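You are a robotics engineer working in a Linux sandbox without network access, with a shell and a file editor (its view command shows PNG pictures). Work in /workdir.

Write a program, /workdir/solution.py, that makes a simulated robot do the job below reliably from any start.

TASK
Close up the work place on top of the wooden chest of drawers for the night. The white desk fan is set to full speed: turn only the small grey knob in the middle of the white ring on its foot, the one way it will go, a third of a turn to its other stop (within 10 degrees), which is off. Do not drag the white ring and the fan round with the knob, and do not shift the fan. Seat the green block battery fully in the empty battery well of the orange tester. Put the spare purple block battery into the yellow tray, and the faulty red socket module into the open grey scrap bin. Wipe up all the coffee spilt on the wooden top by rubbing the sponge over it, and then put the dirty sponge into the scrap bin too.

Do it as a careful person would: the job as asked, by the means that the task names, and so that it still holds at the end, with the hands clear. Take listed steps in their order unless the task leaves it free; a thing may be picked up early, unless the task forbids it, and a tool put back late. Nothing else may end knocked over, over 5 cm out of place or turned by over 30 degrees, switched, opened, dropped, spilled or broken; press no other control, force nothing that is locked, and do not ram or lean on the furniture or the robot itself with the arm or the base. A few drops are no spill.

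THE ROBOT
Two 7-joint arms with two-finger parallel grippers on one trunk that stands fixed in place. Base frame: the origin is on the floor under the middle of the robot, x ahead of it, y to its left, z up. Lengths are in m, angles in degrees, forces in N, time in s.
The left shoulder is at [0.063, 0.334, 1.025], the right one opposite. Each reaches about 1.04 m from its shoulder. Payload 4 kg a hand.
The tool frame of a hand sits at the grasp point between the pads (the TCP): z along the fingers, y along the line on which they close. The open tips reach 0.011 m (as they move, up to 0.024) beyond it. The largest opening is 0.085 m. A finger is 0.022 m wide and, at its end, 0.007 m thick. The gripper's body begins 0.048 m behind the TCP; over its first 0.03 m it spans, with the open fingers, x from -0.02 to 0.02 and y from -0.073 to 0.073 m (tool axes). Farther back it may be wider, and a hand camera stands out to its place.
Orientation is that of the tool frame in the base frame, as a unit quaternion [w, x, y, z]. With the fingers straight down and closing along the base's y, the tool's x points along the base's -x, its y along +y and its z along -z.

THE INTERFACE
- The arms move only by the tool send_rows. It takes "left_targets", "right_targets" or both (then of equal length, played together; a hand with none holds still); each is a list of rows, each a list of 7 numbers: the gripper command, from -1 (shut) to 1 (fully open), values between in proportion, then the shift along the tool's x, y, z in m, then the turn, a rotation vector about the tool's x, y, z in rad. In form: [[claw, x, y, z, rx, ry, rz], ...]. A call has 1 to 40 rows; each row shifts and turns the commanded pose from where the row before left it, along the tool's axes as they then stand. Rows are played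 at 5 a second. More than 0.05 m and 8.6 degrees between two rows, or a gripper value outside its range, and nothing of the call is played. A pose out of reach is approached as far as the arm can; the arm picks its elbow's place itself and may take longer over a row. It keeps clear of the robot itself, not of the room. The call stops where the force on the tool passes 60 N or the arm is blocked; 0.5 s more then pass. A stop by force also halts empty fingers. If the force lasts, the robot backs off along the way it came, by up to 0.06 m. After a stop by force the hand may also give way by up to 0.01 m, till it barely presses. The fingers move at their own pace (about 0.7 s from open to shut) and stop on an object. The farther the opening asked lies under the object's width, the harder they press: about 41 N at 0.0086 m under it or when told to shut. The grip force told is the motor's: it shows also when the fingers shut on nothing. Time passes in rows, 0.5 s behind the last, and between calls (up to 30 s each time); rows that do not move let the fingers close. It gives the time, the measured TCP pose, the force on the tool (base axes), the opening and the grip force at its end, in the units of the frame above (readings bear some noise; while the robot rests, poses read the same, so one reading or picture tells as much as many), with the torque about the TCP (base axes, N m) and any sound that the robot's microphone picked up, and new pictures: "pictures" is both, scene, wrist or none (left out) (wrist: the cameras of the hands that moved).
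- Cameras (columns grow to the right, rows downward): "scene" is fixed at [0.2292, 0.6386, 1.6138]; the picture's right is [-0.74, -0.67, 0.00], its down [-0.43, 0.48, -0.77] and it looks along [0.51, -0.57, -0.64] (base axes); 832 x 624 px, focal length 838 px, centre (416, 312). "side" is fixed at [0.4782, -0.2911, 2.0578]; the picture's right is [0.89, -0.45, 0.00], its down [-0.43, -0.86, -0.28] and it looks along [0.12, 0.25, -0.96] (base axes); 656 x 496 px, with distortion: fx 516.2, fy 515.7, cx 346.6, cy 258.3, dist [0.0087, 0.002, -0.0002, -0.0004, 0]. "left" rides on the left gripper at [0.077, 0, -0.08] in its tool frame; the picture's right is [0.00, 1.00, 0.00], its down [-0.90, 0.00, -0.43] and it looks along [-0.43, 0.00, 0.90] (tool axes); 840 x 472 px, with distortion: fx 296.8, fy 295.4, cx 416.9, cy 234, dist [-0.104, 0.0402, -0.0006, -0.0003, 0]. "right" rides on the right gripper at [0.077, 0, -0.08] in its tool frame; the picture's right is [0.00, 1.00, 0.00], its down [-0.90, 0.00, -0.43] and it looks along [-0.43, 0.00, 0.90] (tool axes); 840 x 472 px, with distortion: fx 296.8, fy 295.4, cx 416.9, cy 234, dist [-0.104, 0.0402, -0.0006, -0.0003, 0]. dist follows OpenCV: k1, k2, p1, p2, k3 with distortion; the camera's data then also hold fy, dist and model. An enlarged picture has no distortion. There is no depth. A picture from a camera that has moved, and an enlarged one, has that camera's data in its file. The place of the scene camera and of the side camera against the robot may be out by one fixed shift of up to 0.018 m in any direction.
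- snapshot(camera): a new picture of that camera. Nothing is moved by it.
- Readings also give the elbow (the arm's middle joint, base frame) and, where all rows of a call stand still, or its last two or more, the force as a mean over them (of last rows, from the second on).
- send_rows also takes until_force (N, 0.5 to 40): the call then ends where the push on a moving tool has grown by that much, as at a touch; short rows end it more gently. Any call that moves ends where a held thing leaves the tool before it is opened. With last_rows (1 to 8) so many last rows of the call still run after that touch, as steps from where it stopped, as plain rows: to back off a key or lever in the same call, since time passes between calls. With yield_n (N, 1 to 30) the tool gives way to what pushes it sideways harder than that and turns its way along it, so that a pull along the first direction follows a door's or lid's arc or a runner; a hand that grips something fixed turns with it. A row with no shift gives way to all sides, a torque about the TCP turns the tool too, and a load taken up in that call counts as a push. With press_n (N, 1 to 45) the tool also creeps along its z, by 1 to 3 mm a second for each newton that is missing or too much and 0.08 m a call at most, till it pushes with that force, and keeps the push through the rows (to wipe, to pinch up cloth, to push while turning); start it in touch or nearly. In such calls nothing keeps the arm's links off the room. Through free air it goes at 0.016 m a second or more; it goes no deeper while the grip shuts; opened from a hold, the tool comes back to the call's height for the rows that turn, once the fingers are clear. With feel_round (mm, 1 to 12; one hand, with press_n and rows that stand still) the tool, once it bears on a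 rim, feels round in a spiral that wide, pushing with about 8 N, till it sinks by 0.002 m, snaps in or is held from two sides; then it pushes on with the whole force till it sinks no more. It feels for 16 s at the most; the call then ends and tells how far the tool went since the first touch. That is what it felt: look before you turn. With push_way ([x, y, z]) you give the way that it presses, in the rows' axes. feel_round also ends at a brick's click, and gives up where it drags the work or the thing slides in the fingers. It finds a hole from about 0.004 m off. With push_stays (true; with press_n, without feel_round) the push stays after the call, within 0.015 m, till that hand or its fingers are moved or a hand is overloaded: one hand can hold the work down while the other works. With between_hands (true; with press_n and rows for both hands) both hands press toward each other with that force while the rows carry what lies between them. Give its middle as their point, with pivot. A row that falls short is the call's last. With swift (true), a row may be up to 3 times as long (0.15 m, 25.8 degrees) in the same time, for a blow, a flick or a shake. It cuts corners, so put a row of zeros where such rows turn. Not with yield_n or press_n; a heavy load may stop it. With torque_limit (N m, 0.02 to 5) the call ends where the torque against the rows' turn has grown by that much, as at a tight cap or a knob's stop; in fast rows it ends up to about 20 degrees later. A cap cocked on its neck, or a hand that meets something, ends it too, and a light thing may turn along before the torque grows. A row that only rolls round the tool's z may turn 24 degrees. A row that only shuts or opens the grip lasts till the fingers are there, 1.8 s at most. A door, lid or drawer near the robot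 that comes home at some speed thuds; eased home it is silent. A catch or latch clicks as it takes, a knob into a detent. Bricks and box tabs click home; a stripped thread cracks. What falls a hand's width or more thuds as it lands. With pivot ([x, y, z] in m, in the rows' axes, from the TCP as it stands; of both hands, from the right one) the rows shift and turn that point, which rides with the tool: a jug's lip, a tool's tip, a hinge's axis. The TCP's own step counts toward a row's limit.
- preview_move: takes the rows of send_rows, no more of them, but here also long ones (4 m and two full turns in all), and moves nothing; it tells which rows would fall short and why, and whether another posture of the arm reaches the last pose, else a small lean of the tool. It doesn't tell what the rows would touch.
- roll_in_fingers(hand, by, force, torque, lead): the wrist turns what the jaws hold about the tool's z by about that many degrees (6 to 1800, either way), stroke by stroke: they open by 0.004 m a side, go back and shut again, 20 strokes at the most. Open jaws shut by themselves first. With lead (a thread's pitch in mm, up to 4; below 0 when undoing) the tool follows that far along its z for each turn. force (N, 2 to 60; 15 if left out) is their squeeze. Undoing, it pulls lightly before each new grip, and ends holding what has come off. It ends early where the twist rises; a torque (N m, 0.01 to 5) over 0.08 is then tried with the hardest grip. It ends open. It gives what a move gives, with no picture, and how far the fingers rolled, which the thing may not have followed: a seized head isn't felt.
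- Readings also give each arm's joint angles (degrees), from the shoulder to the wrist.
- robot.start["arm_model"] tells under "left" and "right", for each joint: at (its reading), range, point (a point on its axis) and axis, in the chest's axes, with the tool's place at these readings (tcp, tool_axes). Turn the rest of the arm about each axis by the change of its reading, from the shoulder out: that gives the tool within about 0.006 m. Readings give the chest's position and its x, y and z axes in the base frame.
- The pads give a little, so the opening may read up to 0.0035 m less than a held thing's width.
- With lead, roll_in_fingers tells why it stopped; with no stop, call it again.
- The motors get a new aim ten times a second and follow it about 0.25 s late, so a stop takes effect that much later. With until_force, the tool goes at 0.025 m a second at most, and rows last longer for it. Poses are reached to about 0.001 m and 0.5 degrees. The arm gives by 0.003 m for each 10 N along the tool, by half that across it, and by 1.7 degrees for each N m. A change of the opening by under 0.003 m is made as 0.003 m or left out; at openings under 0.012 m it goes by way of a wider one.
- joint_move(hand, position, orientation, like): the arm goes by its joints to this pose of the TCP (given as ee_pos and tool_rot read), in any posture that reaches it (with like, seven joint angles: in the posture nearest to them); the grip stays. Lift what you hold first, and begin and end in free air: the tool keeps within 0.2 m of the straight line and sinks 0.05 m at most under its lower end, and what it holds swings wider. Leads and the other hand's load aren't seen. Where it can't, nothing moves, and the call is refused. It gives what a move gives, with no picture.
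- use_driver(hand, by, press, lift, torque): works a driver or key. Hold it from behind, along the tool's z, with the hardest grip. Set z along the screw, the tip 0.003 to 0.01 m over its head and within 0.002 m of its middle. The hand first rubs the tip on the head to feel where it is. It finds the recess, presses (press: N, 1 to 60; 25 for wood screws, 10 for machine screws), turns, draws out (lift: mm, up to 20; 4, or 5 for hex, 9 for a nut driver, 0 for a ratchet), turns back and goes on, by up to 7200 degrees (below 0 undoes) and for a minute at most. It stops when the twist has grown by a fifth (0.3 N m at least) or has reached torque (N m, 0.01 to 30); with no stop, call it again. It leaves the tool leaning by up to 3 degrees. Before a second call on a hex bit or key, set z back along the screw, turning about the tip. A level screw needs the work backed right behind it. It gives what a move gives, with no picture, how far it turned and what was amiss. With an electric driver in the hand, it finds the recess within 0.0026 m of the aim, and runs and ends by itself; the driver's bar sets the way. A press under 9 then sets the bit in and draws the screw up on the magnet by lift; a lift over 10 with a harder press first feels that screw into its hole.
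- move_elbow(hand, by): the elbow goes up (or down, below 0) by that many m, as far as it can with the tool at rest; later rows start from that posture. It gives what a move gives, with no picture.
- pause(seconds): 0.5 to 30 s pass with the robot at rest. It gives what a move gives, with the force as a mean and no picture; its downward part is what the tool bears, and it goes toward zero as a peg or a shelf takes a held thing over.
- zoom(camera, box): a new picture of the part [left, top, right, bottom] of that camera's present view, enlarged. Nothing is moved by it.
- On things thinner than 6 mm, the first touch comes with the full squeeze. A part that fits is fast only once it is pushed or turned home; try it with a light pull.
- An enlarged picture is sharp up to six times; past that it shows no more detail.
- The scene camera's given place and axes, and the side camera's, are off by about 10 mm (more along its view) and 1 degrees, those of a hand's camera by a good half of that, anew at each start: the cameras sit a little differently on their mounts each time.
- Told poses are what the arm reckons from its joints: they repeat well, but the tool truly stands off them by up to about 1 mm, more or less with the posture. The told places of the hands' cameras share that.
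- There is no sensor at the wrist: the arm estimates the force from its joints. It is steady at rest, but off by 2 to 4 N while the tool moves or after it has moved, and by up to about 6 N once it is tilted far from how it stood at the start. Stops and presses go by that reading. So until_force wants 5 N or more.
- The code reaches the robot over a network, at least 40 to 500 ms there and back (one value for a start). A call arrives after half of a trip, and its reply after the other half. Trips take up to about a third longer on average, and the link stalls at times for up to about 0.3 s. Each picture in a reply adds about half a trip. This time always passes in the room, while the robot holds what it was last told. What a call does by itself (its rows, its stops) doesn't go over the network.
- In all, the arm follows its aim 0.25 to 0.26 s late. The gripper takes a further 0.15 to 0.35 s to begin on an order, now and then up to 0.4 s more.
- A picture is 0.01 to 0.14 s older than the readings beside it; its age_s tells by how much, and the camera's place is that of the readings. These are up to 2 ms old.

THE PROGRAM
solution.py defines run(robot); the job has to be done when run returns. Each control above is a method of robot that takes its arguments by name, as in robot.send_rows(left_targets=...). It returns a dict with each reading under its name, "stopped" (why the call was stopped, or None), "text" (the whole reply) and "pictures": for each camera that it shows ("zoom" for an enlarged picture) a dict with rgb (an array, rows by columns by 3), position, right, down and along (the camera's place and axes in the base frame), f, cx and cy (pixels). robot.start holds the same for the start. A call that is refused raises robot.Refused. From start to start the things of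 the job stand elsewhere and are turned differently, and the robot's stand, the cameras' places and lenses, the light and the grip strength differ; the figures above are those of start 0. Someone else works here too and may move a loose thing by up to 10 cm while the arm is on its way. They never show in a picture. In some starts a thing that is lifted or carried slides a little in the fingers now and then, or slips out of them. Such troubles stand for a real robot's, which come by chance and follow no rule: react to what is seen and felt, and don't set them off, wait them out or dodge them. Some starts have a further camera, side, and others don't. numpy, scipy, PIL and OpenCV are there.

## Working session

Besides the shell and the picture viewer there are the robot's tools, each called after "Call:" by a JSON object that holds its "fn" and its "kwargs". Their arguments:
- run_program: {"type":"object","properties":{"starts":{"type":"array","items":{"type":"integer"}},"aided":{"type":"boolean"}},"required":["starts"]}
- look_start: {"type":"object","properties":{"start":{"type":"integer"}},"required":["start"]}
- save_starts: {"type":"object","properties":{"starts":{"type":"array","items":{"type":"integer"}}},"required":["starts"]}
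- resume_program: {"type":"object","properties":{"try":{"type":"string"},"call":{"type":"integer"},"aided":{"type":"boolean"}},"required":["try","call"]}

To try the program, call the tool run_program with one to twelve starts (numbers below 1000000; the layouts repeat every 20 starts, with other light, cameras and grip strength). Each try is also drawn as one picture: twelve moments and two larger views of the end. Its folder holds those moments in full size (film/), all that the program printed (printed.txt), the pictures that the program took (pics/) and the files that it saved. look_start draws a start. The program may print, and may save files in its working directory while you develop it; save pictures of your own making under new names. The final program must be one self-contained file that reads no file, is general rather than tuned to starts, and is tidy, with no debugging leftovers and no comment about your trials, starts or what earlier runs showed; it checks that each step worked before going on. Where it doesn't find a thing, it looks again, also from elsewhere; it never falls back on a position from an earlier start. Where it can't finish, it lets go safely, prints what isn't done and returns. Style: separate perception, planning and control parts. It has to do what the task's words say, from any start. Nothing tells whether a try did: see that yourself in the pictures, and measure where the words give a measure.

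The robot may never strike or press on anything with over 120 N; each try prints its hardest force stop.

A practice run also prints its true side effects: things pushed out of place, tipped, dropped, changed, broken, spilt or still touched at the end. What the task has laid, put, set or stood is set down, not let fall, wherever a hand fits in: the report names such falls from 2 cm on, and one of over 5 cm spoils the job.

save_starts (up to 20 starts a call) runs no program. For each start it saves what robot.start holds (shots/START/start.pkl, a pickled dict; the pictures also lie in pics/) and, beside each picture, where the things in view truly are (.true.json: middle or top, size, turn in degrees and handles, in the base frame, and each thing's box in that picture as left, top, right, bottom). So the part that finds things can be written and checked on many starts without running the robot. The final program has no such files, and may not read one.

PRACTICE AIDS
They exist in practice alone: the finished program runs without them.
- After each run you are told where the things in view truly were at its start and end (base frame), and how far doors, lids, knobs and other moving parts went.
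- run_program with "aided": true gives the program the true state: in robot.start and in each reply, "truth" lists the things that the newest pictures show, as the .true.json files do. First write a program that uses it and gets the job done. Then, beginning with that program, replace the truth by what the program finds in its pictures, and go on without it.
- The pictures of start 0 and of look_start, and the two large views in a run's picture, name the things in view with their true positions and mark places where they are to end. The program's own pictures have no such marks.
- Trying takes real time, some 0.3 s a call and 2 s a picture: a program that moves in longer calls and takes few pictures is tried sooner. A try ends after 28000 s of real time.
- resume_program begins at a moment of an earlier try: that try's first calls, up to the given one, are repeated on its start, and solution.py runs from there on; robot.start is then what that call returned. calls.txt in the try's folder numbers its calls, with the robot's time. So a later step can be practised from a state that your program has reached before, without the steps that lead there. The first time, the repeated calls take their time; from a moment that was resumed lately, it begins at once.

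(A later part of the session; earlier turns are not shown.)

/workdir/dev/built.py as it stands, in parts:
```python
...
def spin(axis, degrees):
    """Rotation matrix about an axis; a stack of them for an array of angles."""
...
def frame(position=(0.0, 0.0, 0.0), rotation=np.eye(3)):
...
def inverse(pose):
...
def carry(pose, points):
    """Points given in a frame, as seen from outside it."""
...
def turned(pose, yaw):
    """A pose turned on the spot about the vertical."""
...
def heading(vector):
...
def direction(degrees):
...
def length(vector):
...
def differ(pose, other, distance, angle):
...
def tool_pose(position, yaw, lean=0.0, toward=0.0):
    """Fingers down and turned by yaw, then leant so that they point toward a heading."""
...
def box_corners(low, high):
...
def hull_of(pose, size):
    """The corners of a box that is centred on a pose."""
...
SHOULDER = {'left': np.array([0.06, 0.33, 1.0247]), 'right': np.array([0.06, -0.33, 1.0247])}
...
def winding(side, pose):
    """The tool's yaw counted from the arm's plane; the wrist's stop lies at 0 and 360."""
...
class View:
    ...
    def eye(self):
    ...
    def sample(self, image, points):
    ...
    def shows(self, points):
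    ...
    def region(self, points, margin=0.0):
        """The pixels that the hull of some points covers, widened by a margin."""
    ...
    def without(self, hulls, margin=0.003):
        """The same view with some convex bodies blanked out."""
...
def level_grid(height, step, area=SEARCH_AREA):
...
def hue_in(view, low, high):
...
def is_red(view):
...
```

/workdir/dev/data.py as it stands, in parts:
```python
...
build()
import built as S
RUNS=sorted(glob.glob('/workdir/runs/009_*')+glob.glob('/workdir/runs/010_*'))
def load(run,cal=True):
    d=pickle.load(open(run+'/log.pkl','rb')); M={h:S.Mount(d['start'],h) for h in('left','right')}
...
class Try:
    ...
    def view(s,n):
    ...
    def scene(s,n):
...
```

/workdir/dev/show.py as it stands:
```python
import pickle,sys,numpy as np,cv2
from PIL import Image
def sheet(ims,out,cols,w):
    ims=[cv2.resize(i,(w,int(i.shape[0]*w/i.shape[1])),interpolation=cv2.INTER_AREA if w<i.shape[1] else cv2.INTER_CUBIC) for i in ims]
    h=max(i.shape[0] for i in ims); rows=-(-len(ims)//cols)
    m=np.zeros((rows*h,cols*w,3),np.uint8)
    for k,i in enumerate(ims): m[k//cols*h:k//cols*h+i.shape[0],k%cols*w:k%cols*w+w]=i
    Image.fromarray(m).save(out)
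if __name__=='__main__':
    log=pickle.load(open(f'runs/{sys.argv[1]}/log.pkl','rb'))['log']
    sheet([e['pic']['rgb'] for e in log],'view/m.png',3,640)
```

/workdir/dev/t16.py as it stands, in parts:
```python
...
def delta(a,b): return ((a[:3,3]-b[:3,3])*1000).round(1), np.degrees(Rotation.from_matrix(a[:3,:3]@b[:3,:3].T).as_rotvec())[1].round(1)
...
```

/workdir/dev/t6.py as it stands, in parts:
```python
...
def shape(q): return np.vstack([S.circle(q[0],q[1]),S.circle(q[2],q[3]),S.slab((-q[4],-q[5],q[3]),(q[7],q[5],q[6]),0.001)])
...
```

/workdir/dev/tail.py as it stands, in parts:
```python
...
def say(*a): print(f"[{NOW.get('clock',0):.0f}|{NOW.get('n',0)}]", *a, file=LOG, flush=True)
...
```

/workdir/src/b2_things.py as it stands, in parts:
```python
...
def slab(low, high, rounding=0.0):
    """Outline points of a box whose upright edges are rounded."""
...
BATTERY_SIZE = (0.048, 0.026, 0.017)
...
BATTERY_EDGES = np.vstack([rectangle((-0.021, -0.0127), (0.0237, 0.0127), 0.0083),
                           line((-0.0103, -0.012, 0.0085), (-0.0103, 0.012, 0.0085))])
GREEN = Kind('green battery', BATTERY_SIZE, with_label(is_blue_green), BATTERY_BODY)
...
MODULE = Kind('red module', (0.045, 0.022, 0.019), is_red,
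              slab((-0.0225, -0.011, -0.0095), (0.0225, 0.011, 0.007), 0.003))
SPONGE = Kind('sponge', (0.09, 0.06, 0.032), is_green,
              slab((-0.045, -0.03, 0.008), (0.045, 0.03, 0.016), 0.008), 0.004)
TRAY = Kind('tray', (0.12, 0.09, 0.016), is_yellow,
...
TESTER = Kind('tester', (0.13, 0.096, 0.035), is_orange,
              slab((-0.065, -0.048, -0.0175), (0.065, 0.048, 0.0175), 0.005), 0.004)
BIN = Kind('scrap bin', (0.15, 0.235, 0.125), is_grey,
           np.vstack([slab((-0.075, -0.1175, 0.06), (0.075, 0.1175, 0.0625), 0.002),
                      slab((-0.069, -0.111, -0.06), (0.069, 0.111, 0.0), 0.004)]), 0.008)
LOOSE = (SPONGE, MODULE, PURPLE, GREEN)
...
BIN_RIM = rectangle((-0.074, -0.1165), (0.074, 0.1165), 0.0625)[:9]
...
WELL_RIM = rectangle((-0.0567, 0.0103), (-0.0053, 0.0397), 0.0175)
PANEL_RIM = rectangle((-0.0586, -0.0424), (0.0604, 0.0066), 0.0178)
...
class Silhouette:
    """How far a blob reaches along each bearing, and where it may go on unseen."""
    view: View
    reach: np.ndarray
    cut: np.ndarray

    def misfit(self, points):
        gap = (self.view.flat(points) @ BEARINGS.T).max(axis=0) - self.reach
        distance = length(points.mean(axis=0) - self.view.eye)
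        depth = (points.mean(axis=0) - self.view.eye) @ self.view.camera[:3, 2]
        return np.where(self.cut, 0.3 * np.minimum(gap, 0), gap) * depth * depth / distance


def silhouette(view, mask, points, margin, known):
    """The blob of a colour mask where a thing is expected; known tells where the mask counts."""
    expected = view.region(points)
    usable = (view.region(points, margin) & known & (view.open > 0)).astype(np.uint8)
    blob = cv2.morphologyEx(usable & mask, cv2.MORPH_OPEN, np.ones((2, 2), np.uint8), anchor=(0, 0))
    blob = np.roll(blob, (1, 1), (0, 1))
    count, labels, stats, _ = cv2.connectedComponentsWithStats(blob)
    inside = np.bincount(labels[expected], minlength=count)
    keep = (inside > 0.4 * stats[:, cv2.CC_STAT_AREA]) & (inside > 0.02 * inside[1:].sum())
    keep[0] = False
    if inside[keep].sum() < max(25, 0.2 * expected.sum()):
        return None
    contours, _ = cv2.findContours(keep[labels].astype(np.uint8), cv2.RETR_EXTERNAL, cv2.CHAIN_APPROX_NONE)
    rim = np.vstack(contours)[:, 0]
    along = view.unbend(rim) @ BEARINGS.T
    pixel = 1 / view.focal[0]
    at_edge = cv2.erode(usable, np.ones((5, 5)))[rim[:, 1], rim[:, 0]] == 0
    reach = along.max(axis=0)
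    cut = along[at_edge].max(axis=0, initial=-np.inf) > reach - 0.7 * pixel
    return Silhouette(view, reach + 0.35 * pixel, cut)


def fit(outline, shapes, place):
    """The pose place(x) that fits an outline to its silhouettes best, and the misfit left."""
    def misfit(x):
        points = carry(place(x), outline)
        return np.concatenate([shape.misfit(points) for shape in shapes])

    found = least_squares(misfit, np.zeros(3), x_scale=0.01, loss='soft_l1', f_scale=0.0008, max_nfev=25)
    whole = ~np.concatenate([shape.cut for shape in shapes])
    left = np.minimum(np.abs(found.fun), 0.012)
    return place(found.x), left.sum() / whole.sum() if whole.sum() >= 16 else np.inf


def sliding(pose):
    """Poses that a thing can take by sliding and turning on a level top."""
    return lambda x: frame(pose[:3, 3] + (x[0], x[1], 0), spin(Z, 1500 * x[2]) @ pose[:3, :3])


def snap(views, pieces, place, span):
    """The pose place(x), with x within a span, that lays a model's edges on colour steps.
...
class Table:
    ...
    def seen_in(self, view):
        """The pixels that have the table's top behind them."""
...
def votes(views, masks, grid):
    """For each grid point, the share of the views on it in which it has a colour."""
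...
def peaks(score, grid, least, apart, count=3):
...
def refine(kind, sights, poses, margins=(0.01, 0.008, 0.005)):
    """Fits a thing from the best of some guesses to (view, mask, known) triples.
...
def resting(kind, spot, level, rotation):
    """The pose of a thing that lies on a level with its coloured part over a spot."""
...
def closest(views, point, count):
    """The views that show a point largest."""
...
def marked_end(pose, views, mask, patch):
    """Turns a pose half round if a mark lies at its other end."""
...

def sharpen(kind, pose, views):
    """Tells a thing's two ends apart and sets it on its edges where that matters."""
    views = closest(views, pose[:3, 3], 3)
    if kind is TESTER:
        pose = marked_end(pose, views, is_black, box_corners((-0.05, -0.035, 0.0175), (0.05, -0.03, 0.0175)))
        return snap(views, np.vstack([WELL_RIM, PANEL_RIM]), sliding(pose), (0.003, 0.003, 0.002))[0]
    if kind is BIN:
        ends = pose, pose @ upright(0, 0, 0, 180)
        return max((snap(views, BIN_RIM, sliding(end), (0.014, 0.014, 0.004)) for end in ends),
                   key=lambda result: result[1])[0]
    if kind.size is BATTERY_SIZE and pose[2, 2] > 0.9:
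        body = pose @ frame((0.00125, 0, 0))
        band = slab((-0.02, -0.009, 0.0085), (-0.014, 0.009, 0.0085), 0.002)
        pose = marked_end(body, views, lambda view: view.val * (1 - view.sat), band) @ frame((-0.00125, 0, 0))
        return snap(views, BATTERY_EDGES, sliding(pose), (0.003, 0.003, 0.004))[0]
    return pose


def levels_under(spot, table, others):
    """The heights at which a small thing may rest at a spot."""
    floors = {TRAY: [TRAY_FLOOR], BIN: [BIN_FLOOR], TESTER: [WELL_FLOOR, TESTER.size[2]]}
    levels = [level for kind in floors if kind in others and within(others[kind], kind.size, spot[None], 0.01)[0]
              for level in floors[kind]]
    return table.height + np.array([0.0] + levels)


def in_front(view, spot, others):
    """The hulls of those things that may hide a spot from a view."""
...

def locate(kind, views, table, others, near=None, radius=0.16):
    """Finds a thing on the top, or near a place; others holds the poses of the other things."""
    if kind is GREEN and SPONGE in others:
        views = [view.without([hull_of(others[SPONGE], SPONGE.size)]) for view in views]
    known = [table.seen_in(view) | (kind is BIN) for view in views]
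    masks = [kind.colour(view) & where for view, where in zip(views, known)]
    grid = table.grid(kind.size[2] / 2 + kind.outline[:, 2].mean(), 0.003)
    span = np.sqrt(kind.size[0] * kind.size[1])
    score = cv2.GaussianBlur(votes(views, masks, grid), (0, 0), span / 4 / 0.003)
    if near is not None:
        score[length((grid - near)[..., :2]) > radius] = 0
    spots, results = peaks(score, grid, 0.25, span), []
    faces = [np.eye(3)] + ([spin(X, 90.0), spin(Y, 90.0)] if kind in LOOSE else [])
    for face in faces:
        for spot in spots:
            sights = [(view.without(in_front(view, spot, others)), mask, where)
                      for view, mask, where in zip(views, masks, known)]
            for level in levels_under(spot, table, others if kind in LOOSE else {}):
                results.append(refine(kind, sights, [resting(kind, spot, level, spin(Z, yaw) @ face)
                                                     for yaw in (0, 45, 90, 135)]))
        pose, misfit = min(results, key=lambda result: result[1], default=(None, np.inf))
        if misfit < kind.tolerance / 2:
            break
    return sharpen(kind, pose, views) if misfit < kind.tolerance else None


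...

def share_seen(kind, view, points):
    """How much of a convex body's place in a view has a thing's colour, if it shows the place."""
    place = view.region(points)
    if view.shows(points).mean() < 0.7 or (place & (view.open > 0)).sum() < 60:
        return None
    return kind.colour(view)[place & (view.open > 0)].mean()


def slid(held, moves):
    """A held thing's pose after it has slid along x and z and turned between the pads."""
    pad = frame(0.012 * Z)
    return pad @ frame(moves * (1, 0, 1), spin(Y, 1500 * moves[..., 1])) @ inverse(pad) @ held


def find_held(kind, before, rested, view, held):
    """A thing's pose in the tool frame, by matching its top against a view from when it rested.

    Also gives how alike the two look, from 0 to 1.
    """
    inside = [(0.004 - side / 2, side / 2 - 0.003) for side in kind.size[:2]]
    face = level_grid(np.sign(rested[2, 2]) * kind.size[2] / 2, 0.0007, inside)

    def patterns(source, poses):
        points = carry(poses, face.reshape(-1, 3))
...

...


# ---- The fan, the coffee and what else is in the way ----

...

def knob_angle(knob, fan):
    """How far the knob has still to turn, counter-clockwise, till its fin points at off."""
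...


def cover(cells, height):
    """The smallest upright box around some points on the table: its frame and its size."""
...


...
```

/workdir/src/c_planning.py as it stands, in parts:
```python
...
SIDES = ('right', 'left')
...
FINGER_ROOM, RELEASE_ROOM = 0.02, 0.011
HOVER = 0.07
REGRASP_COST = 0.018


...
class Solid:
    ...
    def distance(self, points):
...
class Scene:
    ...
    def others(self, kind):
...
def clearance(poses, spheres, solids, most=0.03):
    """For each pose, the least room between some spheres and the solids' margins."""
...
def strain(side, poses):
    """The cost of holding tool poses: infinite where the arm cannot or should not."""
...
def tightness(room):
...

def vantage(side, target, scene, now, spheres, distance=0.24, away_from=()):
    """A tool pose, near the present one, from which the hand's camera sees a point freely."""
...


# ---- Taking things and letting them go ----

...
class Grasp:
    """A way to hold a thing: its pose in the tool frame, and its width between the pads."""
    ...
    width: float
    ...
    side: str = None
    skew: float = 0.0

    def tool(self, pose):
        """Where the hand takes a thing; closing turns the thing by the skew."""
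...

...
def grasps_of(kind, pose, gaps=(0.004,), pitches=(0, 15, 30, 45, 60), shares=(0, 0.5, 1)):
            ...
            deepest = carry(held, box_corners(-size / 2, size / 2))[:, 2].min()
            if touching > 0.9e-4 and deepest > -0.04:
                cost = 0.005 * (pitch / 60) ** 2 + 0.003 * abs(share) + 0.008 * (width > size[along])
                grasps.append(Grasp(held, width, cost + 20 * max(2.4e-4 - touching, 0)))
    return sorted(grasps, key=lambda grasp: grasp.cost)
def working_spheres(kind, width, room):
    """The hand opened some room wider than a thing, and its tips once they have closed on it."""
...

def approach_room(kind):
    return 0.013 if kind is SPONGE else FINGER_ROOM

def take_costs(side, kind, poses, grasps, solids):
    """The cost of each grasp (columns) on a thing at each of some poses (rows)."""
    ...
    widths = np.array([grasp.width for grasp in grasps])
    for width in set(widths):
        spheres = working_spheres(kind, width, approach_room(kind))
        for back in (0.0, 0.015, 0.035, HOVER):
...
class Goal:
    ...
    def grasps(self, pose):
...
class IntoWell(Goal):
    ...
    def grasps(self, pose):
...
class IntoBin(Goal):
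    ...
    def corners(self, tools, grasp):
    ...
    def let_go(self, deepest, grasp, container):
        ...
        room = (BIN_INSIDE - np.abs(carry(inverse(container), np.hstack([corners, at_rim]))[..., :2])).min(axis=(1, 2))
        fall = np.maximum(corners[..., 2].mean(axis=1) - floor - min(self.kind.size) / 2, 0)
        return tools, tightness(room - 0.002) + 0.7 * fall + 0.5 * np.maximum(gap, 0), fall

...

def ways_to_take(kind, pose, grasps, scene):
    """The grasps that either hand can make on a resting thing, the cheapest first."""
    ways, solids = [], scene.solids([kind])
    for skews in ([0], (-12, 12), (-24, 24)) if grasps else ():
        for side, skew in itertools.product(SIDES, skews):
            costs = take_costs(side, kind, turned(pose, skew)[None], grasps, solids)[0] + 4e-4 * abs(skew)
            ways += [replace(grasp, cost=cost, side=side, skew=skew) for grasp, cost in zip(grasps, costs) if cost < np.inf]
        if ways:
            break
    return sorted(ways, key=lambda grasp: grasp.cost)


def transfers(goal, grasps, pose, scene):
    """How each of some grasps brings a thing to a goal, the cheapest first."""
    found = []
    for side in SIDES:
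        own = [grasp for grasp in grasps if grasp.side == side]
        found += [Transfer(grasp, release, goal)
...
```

```bash
cd /workdir; python3 - <<'E'
def edit(p,pairs):
    s=open(p).read()
    for a,b in pairs:
        if isinstance(a,tuple):
            i=s.index(a[0]); j=s.index(a[1],i) if a[1] else len(s); s=s[:i]+b+s[j:]
        else:
            assert a in s,(p,a); s=s.replace(a,b)
    open(p,'w').write(s)
open('dev/ed.py','w').write('''def edit(p,pairs):
    p='/workdir/'+p; s=open(p).read()
    for a,b in pairs:
        if isinstance(a,tuple):
            i=s.index(a[0]); j=s.index(a[1],i+1) if a[1] else len(s); s=s[:i]+b+s[j:]
        else:
            assert a in s,(p,a); s=s.replace(a,b)
    open(p,'w').write(s)
''')
edit('src/b2_things.py',[
("slab((-0.045, -0.03, 0.008), (0.045, 0.03, 0.016), 0.008), 0.004)","slab((-0.0463, -0.0315, 0.009), (0.0463, 0.0315, 0.016), 0.008), 0.004)"),
('''    """How far a blob reaches along each bearing, and where it may go on unseen."""
    view: View
    reach: np.ndarray
    cut: np.ndarray
''','''    """How far a blob reaches along each bearing, where it may go on, and where it plainly does."""
    view: View
    reach: np.ndarray
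    cut: np.ndarray
    overlong: np.ndarray
'''),
('''    usable = (view.region(points, margin) & known & (view.open > 0)).astype(np.uint8)
''','''    shown = (known & (view.open > 0)).astype(np.uint8)
    usable = shown & view.region(points, margin)
'''),
(("    at_edge = cv2.erode(usable","def fit("),'''    reach = along.max(axis=0)
    cut, hidden = (along[cv2.erode(area, np.ones((5, 5)))[rim[:, 1], rim[:, 0]] == 0].max(axis=0, initial=-np.inf)
                   > reach - 0.7 * pixel for area in (usable, shown))
    return Silhouette(view, reach + 0.35 * pixel, cut, cut & ~hidden)


'''),
(("    whole = ~np.concatenate([shape.cut","def sliding("),'''    whole, overlong = sum((~shape.cut).sum() for shape in shapes), sum(shape.overlong.sum() for shape in shapes)
    left = np.minimum(np.abs(found.fun), 0.012).sum() + 0.006 * overlong
    return place(found.x), left / (whole + overlong) if whole >= 16 else np.inf


'''),
(("def sharpen(","def levels_under("),'''def sharpen(kind, pose, views):
    """Sets a thing on its edges where that matters; gives its pose and how well they fit."""
    views = closest(views, pose[:3, 3], 3) or views
    if kind is TESTER:
        return snap(views, np.vstack([WELL_RIM, PANEL_RIM]), sliding(pose), (0.003, 0.003, 0.002))
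    if kind is BIN:
        return snap(views, BIN_RIM, sliding(pose), (0.01, 0.01, 0.003))
    if kind.size is BATTERY_SIZE and pose[2, 2] > 0.9:
        return snap(views, BATTERY_EDGES, sliding(pose), (0.003, 0.003, 0.004))
    return pose, 1.0


def tell_ends(kind, pose, views):
    """Turns a thing half round if its two ends have been mixed up."""
    near = closest(views, pose[:3, 3], 3) or views
    if kind is TESTER:
        return marked_end(pose, near, is_black, box_corners((-0.05, -0.035, 0.0175), (0.05, -0.03, 0.0175)))
    if kind is BIN:
        return max(pose, turned(pose, 180.0), key=lambda end: sharpen(kind, end, views)[1])
    if kind.size is BATTERY_SIZE and pose[2, 2] > 0.9:
        body = pose @ frame((0.00125, 0, 0))
        band = slab((-0.02, -0.009, 0.0085), (-0.014, 0.009, 0.0085), 0.002)
        return marked_end(body, near, lambda view: view.val * (1 - view.sat), band) @ frame((-0.00125, 0, 0))
    return pose


'''),
(("def locate(","def share_seen("),'''def sights_of(kind, views, table, others):
    """Each view with its mask of a thing's colour and the part in which that mask counts."""
    if kind is GREEN and SPONGE in others:
        views = [view.without([hull_of(others[SPONGE], SPONGE.size)]) for view in views]
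    known = [table.seen_in(view) | (kind is BIN) for view in views]
    return [(view, kind.colour(view) & where, where) for view, where in zip(views, known)]


def unblocked(sights, spot, others):
    return [(view.without(in_front(view, spot, others)), mask, known) for view, mask, known in sights]


def locate(kind, views, table, others, tumbled=False):
    """Finds a thing on the top; others holds the poses of the other things."""
    sights = sights_of(kind, views, table, others)
    grid = table.grid(kind.size[2] / 2 + kind.outline[:, 2].mean(), 0.003)
    span = np.sqrt(kind.size[0] * kind.size[1])
    score = votes([sight[0] for sight in sights], [sight[1] for sight in sights], grid)
    spots = peaks(cv2.GaussianBlur(score, (0, 0), span / 4 / 0.003), grid, 0.25, span)
    faces = [np.eye(3)] + ([spin(X, 90.0), spin(Y, 90.0)] if tumbled and kind in LOOSE else [])
    results = []
    for spot in spots:
        clear = unblocked(sights, spot, others)
        for face, level in itertools.product(faces, levels_under(spot, table, others if kind in LOOSE else {})):
            guesses = [resting(kind, spot, level, spin(Z, yaw) @ face) for yaw in (0, 45, 90, 135)]
            pose, misfit = refine(kind, clear, guesses)
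            results.append((pose, misfit + 0.0004 * (face is not faces[0])))
    pose, misfit = min(results, key=lambda result: result[1], default=(None, np.inf))
    return sharpen(kind, tell_ends(kind, pose, views), views)[0] if misfit < kind.tolerance else None


def relocate(kind, views, table, others, pose):
    """The pose of a thing that still lies about as expected, or else None."""
    sights = unblocked(sights_of(kind, views, table, others), pose[:3, 3], others)
    found, misfit = refine(kind, sights, [pose], (0.008, 0.005))
    say('   relocate', kind.name, round(misfit * 1000, 1), delta(found, pose))
    if misfit > kind.tolerance or differ(found, pose, 0.012, 15.0):
        return None
    return sharpen(kind, tell_ends(kind, found, views) if kind is GREEN else pose if kind is BIN else found, views)[0]


'''),
(("def share_seen(","def slid("),'''def lies_in_bin(kind, view, pose):
    """Whether a view shows a thing's colour low down in the bin."""
    half = np.array(BIN.size) / 2
    opening, bottom = (view.region(carry(pose, box_corners((*-half[:2], low), (*half[:2], high))))
                       for low, high in ((half[2], half[2]), (-half[2], 0.0)))
    coloured = (is_red(view) if kind is MODULE else hue_in(view, 45, 160)) & (view.sat > 0.4) & (view.val > 0.1)
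    pixels = cv2.erode((opening & bottom & coloured & (view.open > 0)).astype(np.uint8), np.ones((3, 3))).sum()
    area = pixels * (length(pose[:3, 3] - half[2] * Z - view.eye) / view.focal[0]) ** 2
    say('   in bin', kind.name, round(area / (kind.size[1] * kind.size[2]), 2))
    return area > 0.25 * kind.size[1] * kind.size[2]


'''),
(("def find_held(","# ---- The fan"),'''def find_held(kind, before, view, held):
    """A thing's pose in the tool frame, by matching its face against a view from when it was taken."""
    inside = [(0.004 - side / 2, side / 2 - 0.002) for side in kind.size[:2]]
    face = level_grid(np.sign((before.tool @ held)[2, 2]) * kind.size[2] / 2, 0.0006, inside)

    def patterns(source, moves):
        points = carry(source.tool @ slid(held, moves), face.reshape(-1, 3))
        grey = np.log(source.sample(source.colour, points).mean(axis=-1) + 10).reshape(-1, *face.shape[:2])
        fine = (grey - gaussian_filter(grey, (0, 4, 4))).reshape(len(moves), -1)
        return fine / (length(fine)[:, None] + 1e-9)

    best, steps = np.zeros(3), np.array(list(itertools.product(range(-4, 5), repeat=3)))
    reference = patterns(before, best[None])[0]
    unmoved = patterns(view, best[None])[0] @ reference
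    for scale in (0.0025, 0.0012, 0.0005, 0.0002):
        moves = best + scale * steps
        alike = patterns(view, moves) @ reference - 5 * length(moves)
        best = moves[alike.argmax()]
    say('   find_held', best * (1000, 1500, 1000), round(unmoved, 2), round(alike.max(), 2))
    return slid(held, best) if alike.max() > max(unmoved + 0.05, 0.4) else held


'''),
(("def knob_angle(","def cover("),''),
])
edit('src/c_planning.py',[
(("def vantage(","# ---- Taking things"),'''def vantage(side, points, scene, now, spheres, sees, away_from, beyond):
    """A tool pose from which the hand's camera shows many of some points.

    sees tells which points of the tool frame the camera shows. Gives the cost, the pose and
    which of the points it shows, or None.
    """
    target = (points.min(axis=0) + points.max(axis=0)) / 2
    azimuth = heading(target - SHOULDER[side])
    yaw, lean, slant, way, far = np.array(list(itertools.product(
        range(40, 321, 35), (0, 20, 40), (0.1, 0.4, 0.8), range(0, 360, 45), (0.22, 0.3)))).T
    eyes = target + far[:, None] * (Z + slant[:, None] * direction(way))
    poses = tool_pose(eyes, azimuth + yaw, lean, azimuth) @ frame(-CAMERA)
    cost = (strain(side, poses) + 0.006 * slant ** 2 + 0.02 * far + 0.02 * (poses[:, 0, 3] < beyond)
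            + 0.01 * length(poses[:, :3, 3] - now[:3, 3]) + 3e-5 * np.abs(winding(side, poses) - winding(side, now)))
    for other in away_from:
        cost += 0.4 * np.maximum(0.1 - length(eyes - other), 0)
    shown = sees(carry(inverse(poses), points))
    best = np.argsort(cost - 0.06 * shown.mean(axis=1))[:200]
    solids = scene.solids()
    best = best[np.isfinite(cost[best]) & (clearance(poses[best], spheres, solids) > 0.015)]
    lines = np.linspace(eyes[best, None], points + 0.008 * Z, 30)[8:].astype(np.float32)
    for solid in solids:
        shown[best] &= solid.distance(lines).min(axis=0) > 0
    best = best[shown[best].any(axis=1)]
    cost -= 0.06 * shown.mean(axis=1)
    return min(((cost[k], poses[k], shown[k]) for k in best), key=lambda option: option[0], default=None)


'''),
("HOVER = 0.07\n","HOVER = 0.07\nCAMERA = np.array([0.077, 0.0, -0.08])\n"),
("    skew: float = 0.0\n","    skew: float = 0.0\n    room: float = FINGER_ROOM\n"),
("            if touching > 0.9e-4 and deepest > -0.04:\n","            if touching > 0.9e-4 and deepest > -0.04 and rotation[2, 0] > -0.55:\n"),
("cost = 0.005 * (pitch / 60) ** 2 + 0.003 * abs(share) + 0.008 * (width > size[along])",
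 "cost = (0.005 * (pitch / 60) ** 2 + 0.003 * abs(share) + 0.008 * (width > size[along])\n                        + 0.006 * max(-rotation[2, 0], 0))"),
("grasps.append(Grasp(held, width, cost + 20 * max(2.4e-4 - touching, 0)))","grasps.append(Grasp(held, width, cost + 20 * max(2.4e-4 - touching, 0),\n                                    room=0.014 if kind is SPONGE else FINGER_ROOM))"),
(("def approach_room(","def take_costs("),''),
('''    for width in set(widths):
        spheres = working_spheres(kind, width, approach_room(kind))''','''    for width in set(widths):
        spheres = working_spheres(kind, width, grasps[0].room)'''),
(("def ways_to_take(","def transfers("),'''def ways_to_take(kind, pose, grasps, scene):
    """The grasps that either hand can make on a resting thing, the cheapest first.

    Only where there is none does the hand open less, or come askew.
    """
    ways, solids = [], scene.solids([kind])
    for skew, narrow in itertools.product((0, 12, 24), (False, True)) if grasps else ():
        tried = [replace(grasp, room=0.009, cost=grasp.cost + 0.006) for grasp in grasps] if narrow else grasps
        for side, turn in itertools.product(SIDES, {-skew, skew}):
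            costs = take_costs(side, kind, turned(pose, turn)[None], tried, solids)[0] + 0.001 * skew
            ways += [replace(grasp, cost=cost, side=side, skew=turn) for grasp, cost in zip(tried, costs) if cost < np.inf]
        if ways:
            break
    return sorted(ways, key=lambda grasp: grasp.cost)


'''),
('''        fall = np.maximum(corners[..., 2].mean(axis=1) - floor - min(self.kind.size) / 2, 0)
        return tools, tightness(room - 0.002) + 0.7 * fall + 0.5 * np.maximum(gap, 0), fall''',
'''        fall, topple = np.maximum(gap, 0) + 0.002, corners[..., 2].mean(axis=1) - corners[..., 2].min(axis=1)
        return tools, tightness(room - 0.002) + fall + np.maximum(fall - 0.015, 0) + 0.1 * topple, fall'''),
])
s=open('dev/data.py').read()
s=s.replace("import built as S\n","import built as S\nS.say=lambda *a:None; S.delta=lambda *a:None\n"); open('dev/data.py','w').write(s)
E
(python3 dev/t8.py 0 1 2 3 4 5 6 7 8 9 2>&1 > /tmp/a.txt &  sleep 1; python3 dev/t8.py 10 11 12 13 14 15 16 17 18 19 2>&1 > /tmp/b.txt; wait); cat /tmp/a.txt /tmp/b.txt | cut -d'|' -f1,3,5
```

```text
0 r w26 p7 L7 c5 f0 0s | l w22 p0 L36 c10 f2 1s | l w60 p30 L26 c16 f2 1s
1 *r r w26 p7 L7 c5 f0 0s | l w22 p0 L40 c8 f2 1s | l w60 p30 L31 c15 f2 1s
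2 r w26 p7 L7 c5 f0 0s | l w22 p30 L40 c40 f20 2s | l w60 p60 L31 c34 f14 1s
3 r w26 p7 L7 c5 f0 0s | *r l w22 p45 L44 c56 f28 2s | l w60 p60 L35 c65 f29 1s
4 r w26 p7 L7 c5 f0 0s | l w22 p15 L34 c7 f2 1s | l w60 p0 L28 c10 f2 1s
5 r w26 p7 L7 c5 f0 0s | l w22 p15 L32 c7 f2 1s | l w60 p45 L17 c14 f2 1s
6 *r r w26 p7 L7 c5 f0 0s | *r l w22 p30 L42 c73 f37 1s | *l l w60 p60 L42 c134 f67 1s
7 *r r w26 p7 L7 c5 f0 0s | *r l w22 p45 L34 c26 f11 2s | *l l w60 p60 L33 c21 f3 2s
8 *r r w26 p7 L7 c5 f0 0s | l w45 p30 L31 c17 f2 0s | l w60 p0 L26 c10 f2 1s
9 r w26 p7 L7 c5 f0 0s | l w22 p15 L22 c6 f2 1s | l w60 p15 L28 c17 f5 1s
10 r w26 p7 L7 c6 f0 0s | l w22 p45 L39 c48 f24 1s | *l l w60 p60 L33 c59 f28 1s
11 r w26 p7 L7 c9 f0 0s | l w22 p30 L30 c35 f18 3s | l w60 p60 L27 c23 f2 1s
12 *r r w26 p7 L7 c5 f0 1s | *r l w22 p30 L40 c51 f27 2s | *l l w60 p60 L35 c42 f19 1s
13 r w26 p7 L7 c12 f0 0s | l w22 p45 L27 c17 f2 1s | l w60 p30 L35 c31 f15 2s
14 r w26 p7 L7 c5 f0 0s | l w22 p30 L39 c70 f36 1s | *l l w60 p60 L35 c78 f37 1s
15 r w26 p7 L7 c5 f0 0s | l w22 p0 L27 c13 f2 1s | l w60 p30 L26 c24 f9 2s
16 r w26 p7 L7 c5 f0 0s | *r l w22 p45 L33 c22 f9 2s | *l l w60 p60 L27 c18 f2 2s
17 r w26 p7 L7 c5 f0 0s | *r l w22 p45 L30 c17 f2 3s | l w60 p45 L30 c32 f14 1s
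18 r w26 p7 L7 c5 f0 0s | l w45 p30 L29 c17 f2 1s | l w60 p45 L25 c12 f2 1s
19 r w26 p7 L7 c5 f0 0s | l w22 p45 L29 c52 f21 1s | *l l w60 p60 L26 c25 f6 2s
```

```bash
cd /workdir; wc -l src/*.py dev/*.py dev/*.sh; cat dev/make.sh; cat src/a_geometry.py
```

```text
   169 src/a_geometry.py
   279 src/b1_views.py
   452 src/b2_things.py
   595 src/c_planning.py
   123 src/d_control.py
   325 src/e_job.py
    25 dev/arm.py
   109 dev/base.py
  1943 dev/built.py
    85 dev/cal.py
    38 dev/cal2.py
    45 dev/data.py
    18 dev/e1.py
    22 dev/e2.py
    23 dev/e3.py
    29 dev/e4.py
    30 dev/e5.py
    16 dev/e6.py
     8 dev/ed.py
    10 dev/g1.py
    18 dev/g2.py
    25 dev/g3.py
    15 dev/g4.py
    34 dev/g5.py
    28 dev/g6.py
    16 dev/grid.py
    13 dev/lay.py
    15 dev/mont.py
    11 dev/show.py
    19 dev/summ.py
    51 dev/survey0.py
     5 dev/t1.py
    15 dev/t10.py
    14 dev/t11.py
     9 dev/t12.py
    15 dev/t13.py
    10 dev/t14.py
     5 dev/t15.py
    13 dev/t16.py
    12 dev/t17.py
    37 dev/t2.py
    10 dev/t3.py
    21 dev/t4.py
    14 dev/t5.py
    26 dev/t6.py
    27 dev/t7.py
    29 dev/t8.py
    12 dev/t9.py
    68 dev/tail.py
    10 dev/v.py
     4 dev/L.sh
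     4 dev/make.sh
  4949 total
#!/bin/bash
cd /workdir
if [ "$1" = final ]; then cat src/*.py | grep -v '^\s*say(' > solution.py; else cat src/*.py dev/tail.py $1 > solution.py; fi
python3 -c "import ast;ast.parse(open('solution.py').read())" && python3 -m pyflakes solution.py 2>/dev/null; wc -l solution.py
"""Close up the work place: fan off, batteries and module put away, coffee wiped up.

The file has five parts: geometry, perception, planning, control and the job itself.
Lengths are in metres, angles in degrees and forces in newtons. A pose is a 4 x 4 matrix.
"""
import copy
import itertools
from dataclasses import dataclass, field, replace

import cv2
import numpy as np
from scipy.ndimage import gaussian_filter, gaussian_filter1d, minimum_filter1d
from scipy.optimize import least_squares
from scipy.spatial.transform import Rotation

# ======================================================================================
# Geometry
# ======================================================================================

X, Y, Z = np.eye(3)
FINGERS_DOWN = np.diag([-1.0, 1.0, -1.0])
FULL_OPENING = 0.0853


class Trouble(Exception):
    """A step could not be carried out."""


class Slipped(Trouble):
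    """A thing has left the fingers before they were opened."""


def spin(axis, degrees):
    """Rotation matrix about an axis; a stack of them for an array of angles."""
    return Rotation.from_rotvec(np.radians(degrees)[..., None] * axis).as_matrix()


def frame(position=(0.0, 0.0, 0.0), rotation=np.eye(3)):
    position = np.asarray(position, float)
    pose = np.zeros(np.broadcast_shapes(position.shape[:-1], rotation.shape[:-2]) + (4, 4))
    pose[..., :3, :3], pose[..., :3, 3], pose[..., 3, 3] = rotation, position, 1.0
    return pose


def upright(x, y, z, yaw=0.0):
    return frame((x, y, z), spin(Z, yaw))


def inverse(pose):
    return np.linalg.inv(pose)


def carry(pose, points):
    """Points given in a frame, as seen from outside it."""
    return np.asarray(points) @ np.swapaxes(pose[..., :3, :3], -1, -2) + pose[..., None, :3, 3]


def shifted(pose, offset):
    return frame(pose[..., :3, 3] + offset, pose[..., :3, :3])


def turned(pose, yaw):
    """A pose turned on the spot about the vertical."""
    return frame(pose[..., :3, 3], spin(Z, yaw) @ pose[..., :3, :3])


def backed(pose, distance):
    """A tool pose drawn back along its fingers."""
    return shifted(pose, -np.asarray(distance)[..., None] * pose[..., :3, 2])


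def heading(vector):
    return np.degrees(np.arctan2(vector[..., 1], vector[..., 0]))


def direction(degrees):
    angle = np.radians(degrees)
    return np.stack([np.cos(angle), np.sin(angle), np.zeros_like(angle)], -1)


def wrap(degrees, period=360.0):
    return (degrees + period / 2) % period - period / 2


def length(vector):
    return np.linalg.norm(vector, axis=-1)


def angle_between(pose, other):
    return np.degrees(Rotation.from_matrix(pose[:3, :3].T @ other[:3, :3]).magnitude())


def differ(pose, other, distance, angle):
    return length(pose[:3, 3] - other[:3, 3]) > distance or angle_between(pose, other) > angle


def tool_pose(position, yaw, lean=0.0, toward=0.0):
    """Fingers down and turned by yaw, then leant so that they point toward a heading."""
    return frame(position, spin(direction(toward - 90.0), lean) @ spin(Z, yaw) @ FINGERS_DOWN)


def yaw_and_tilt(pose):
    """Splits a tool pose into its yaw and the rotation vector of its lean."""
    fingers = pose[..., :3, 2]
    axis = np.cross(-Z, fingers)
    sine = np.maximum(length(axis), 1e-9)
    tilt = axis * (np.arctan2(sine, -fingers[..., 2]) / sine)[..., None]
    level = Rotation.from_rotvec(-tilt).as_matrix() @ pose[..., :3, :3] @ FINGERS_DOWN
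    return heading(level[..., 0]), tilt


def box_corners(low, high):
    return np.array(list(itertools.product(*zip(low, high))))


def hull_of(pose, size):
    """The corners of a box that is centred on a pose."""
    return carry(pose, box_corners(-np.array(size) / 2, np.array(size) / 2))


def within(pose, size, points, margin=0.0):
    """Which points lie over the footprint of a box."""
    return (np.abs(carry(inverse(pose), points)[..., :2]) < np.array(size[:2]) / 2 + margin).all(axis=-1)


def circle(radius, height, count=24):
    return radius * direction(np.arange(count) * 360.0 / count) + height * Z


SHOULDER = {'left': np.array([0.06, 0.33, 1.0247]), 'right': np.array([0.06, -0.33, 1.0247])}
UPPER_ARM, FOREARM, WRIST_TO_TCP = 0.4208, 0.3143, 0.3095
REACH = 0.726


def fingertip(opening):
    """How far the fingertips reach beyond the TCP at an opening."""
    return np.sqrt(0.05715 ** 2 - (opening / 2 - 0.006) ** 2) - 0.03285


def wrist_offset(side, pose):
    return pose[..., :3, 3] - WRIST_TO_TCP * pose[..., :3, 2] - SHOULDER[side]


def elbow_offset(side, pose):
    """The elbow at its highest, from the shoulder."""
    wrist = wrist_offset(side, pose)
    span = length(wrist)[..., None]
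    along = wrist / span
    up = Z - along[..., 2:] * along
    cosine = np.clip((UPPER_ARM ** 2 + span ** 2 - FOREARM ** 2) / (2 * UPPER_ARM * span), -1, 1)
    return UPPER_ARM * (cosine * along + np.sqrt(1 - cosine ** 2) * up / length(up)[..., None])


def winding(side, pose):
    """The tool's yaw counted from the arm's plane; the wrist's stop lies at 0 and 360."""
    return (yaw_and_tilt(pose)[0] - heading(wrist_offset(side, pose))) % 360.0


def interpolate(side, start, end, step=0.04, turn=7.5):
    """Poses from start (left out) to end that turn the wrist the way it can go."""
    (_, tilt0), (_, tilt1) = yaw_and_tilt(start), yaw_and_tilt(end)
    yaw0, yaw1 = (heading(wrist_offset(side, p)) + winding(side, p) for p in (start, end))
    shift = end[:3, 3] - start[:3, 3]
    swing = np.hypot(yaw1 - yaw0, np.degrees(length(tilt1 - tilt0))) * 1.1
    count = int(max(1, np.ceil(length(shift) / step), np.ceil(swing / turn)))
    share = np.arange(1, count + 1)[:, None] / count
    tilt = Rotation.from_rotvec(tilt0 + share * (tilt1 - tilt0)).as_matrix()
    return frame(start[:3, 3] + share * shift,
                 tilt @ spin(Z, yaw0 + share[:, 0] * (yaw1 - yaw0)) @ FINGERS_DOWN)
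```

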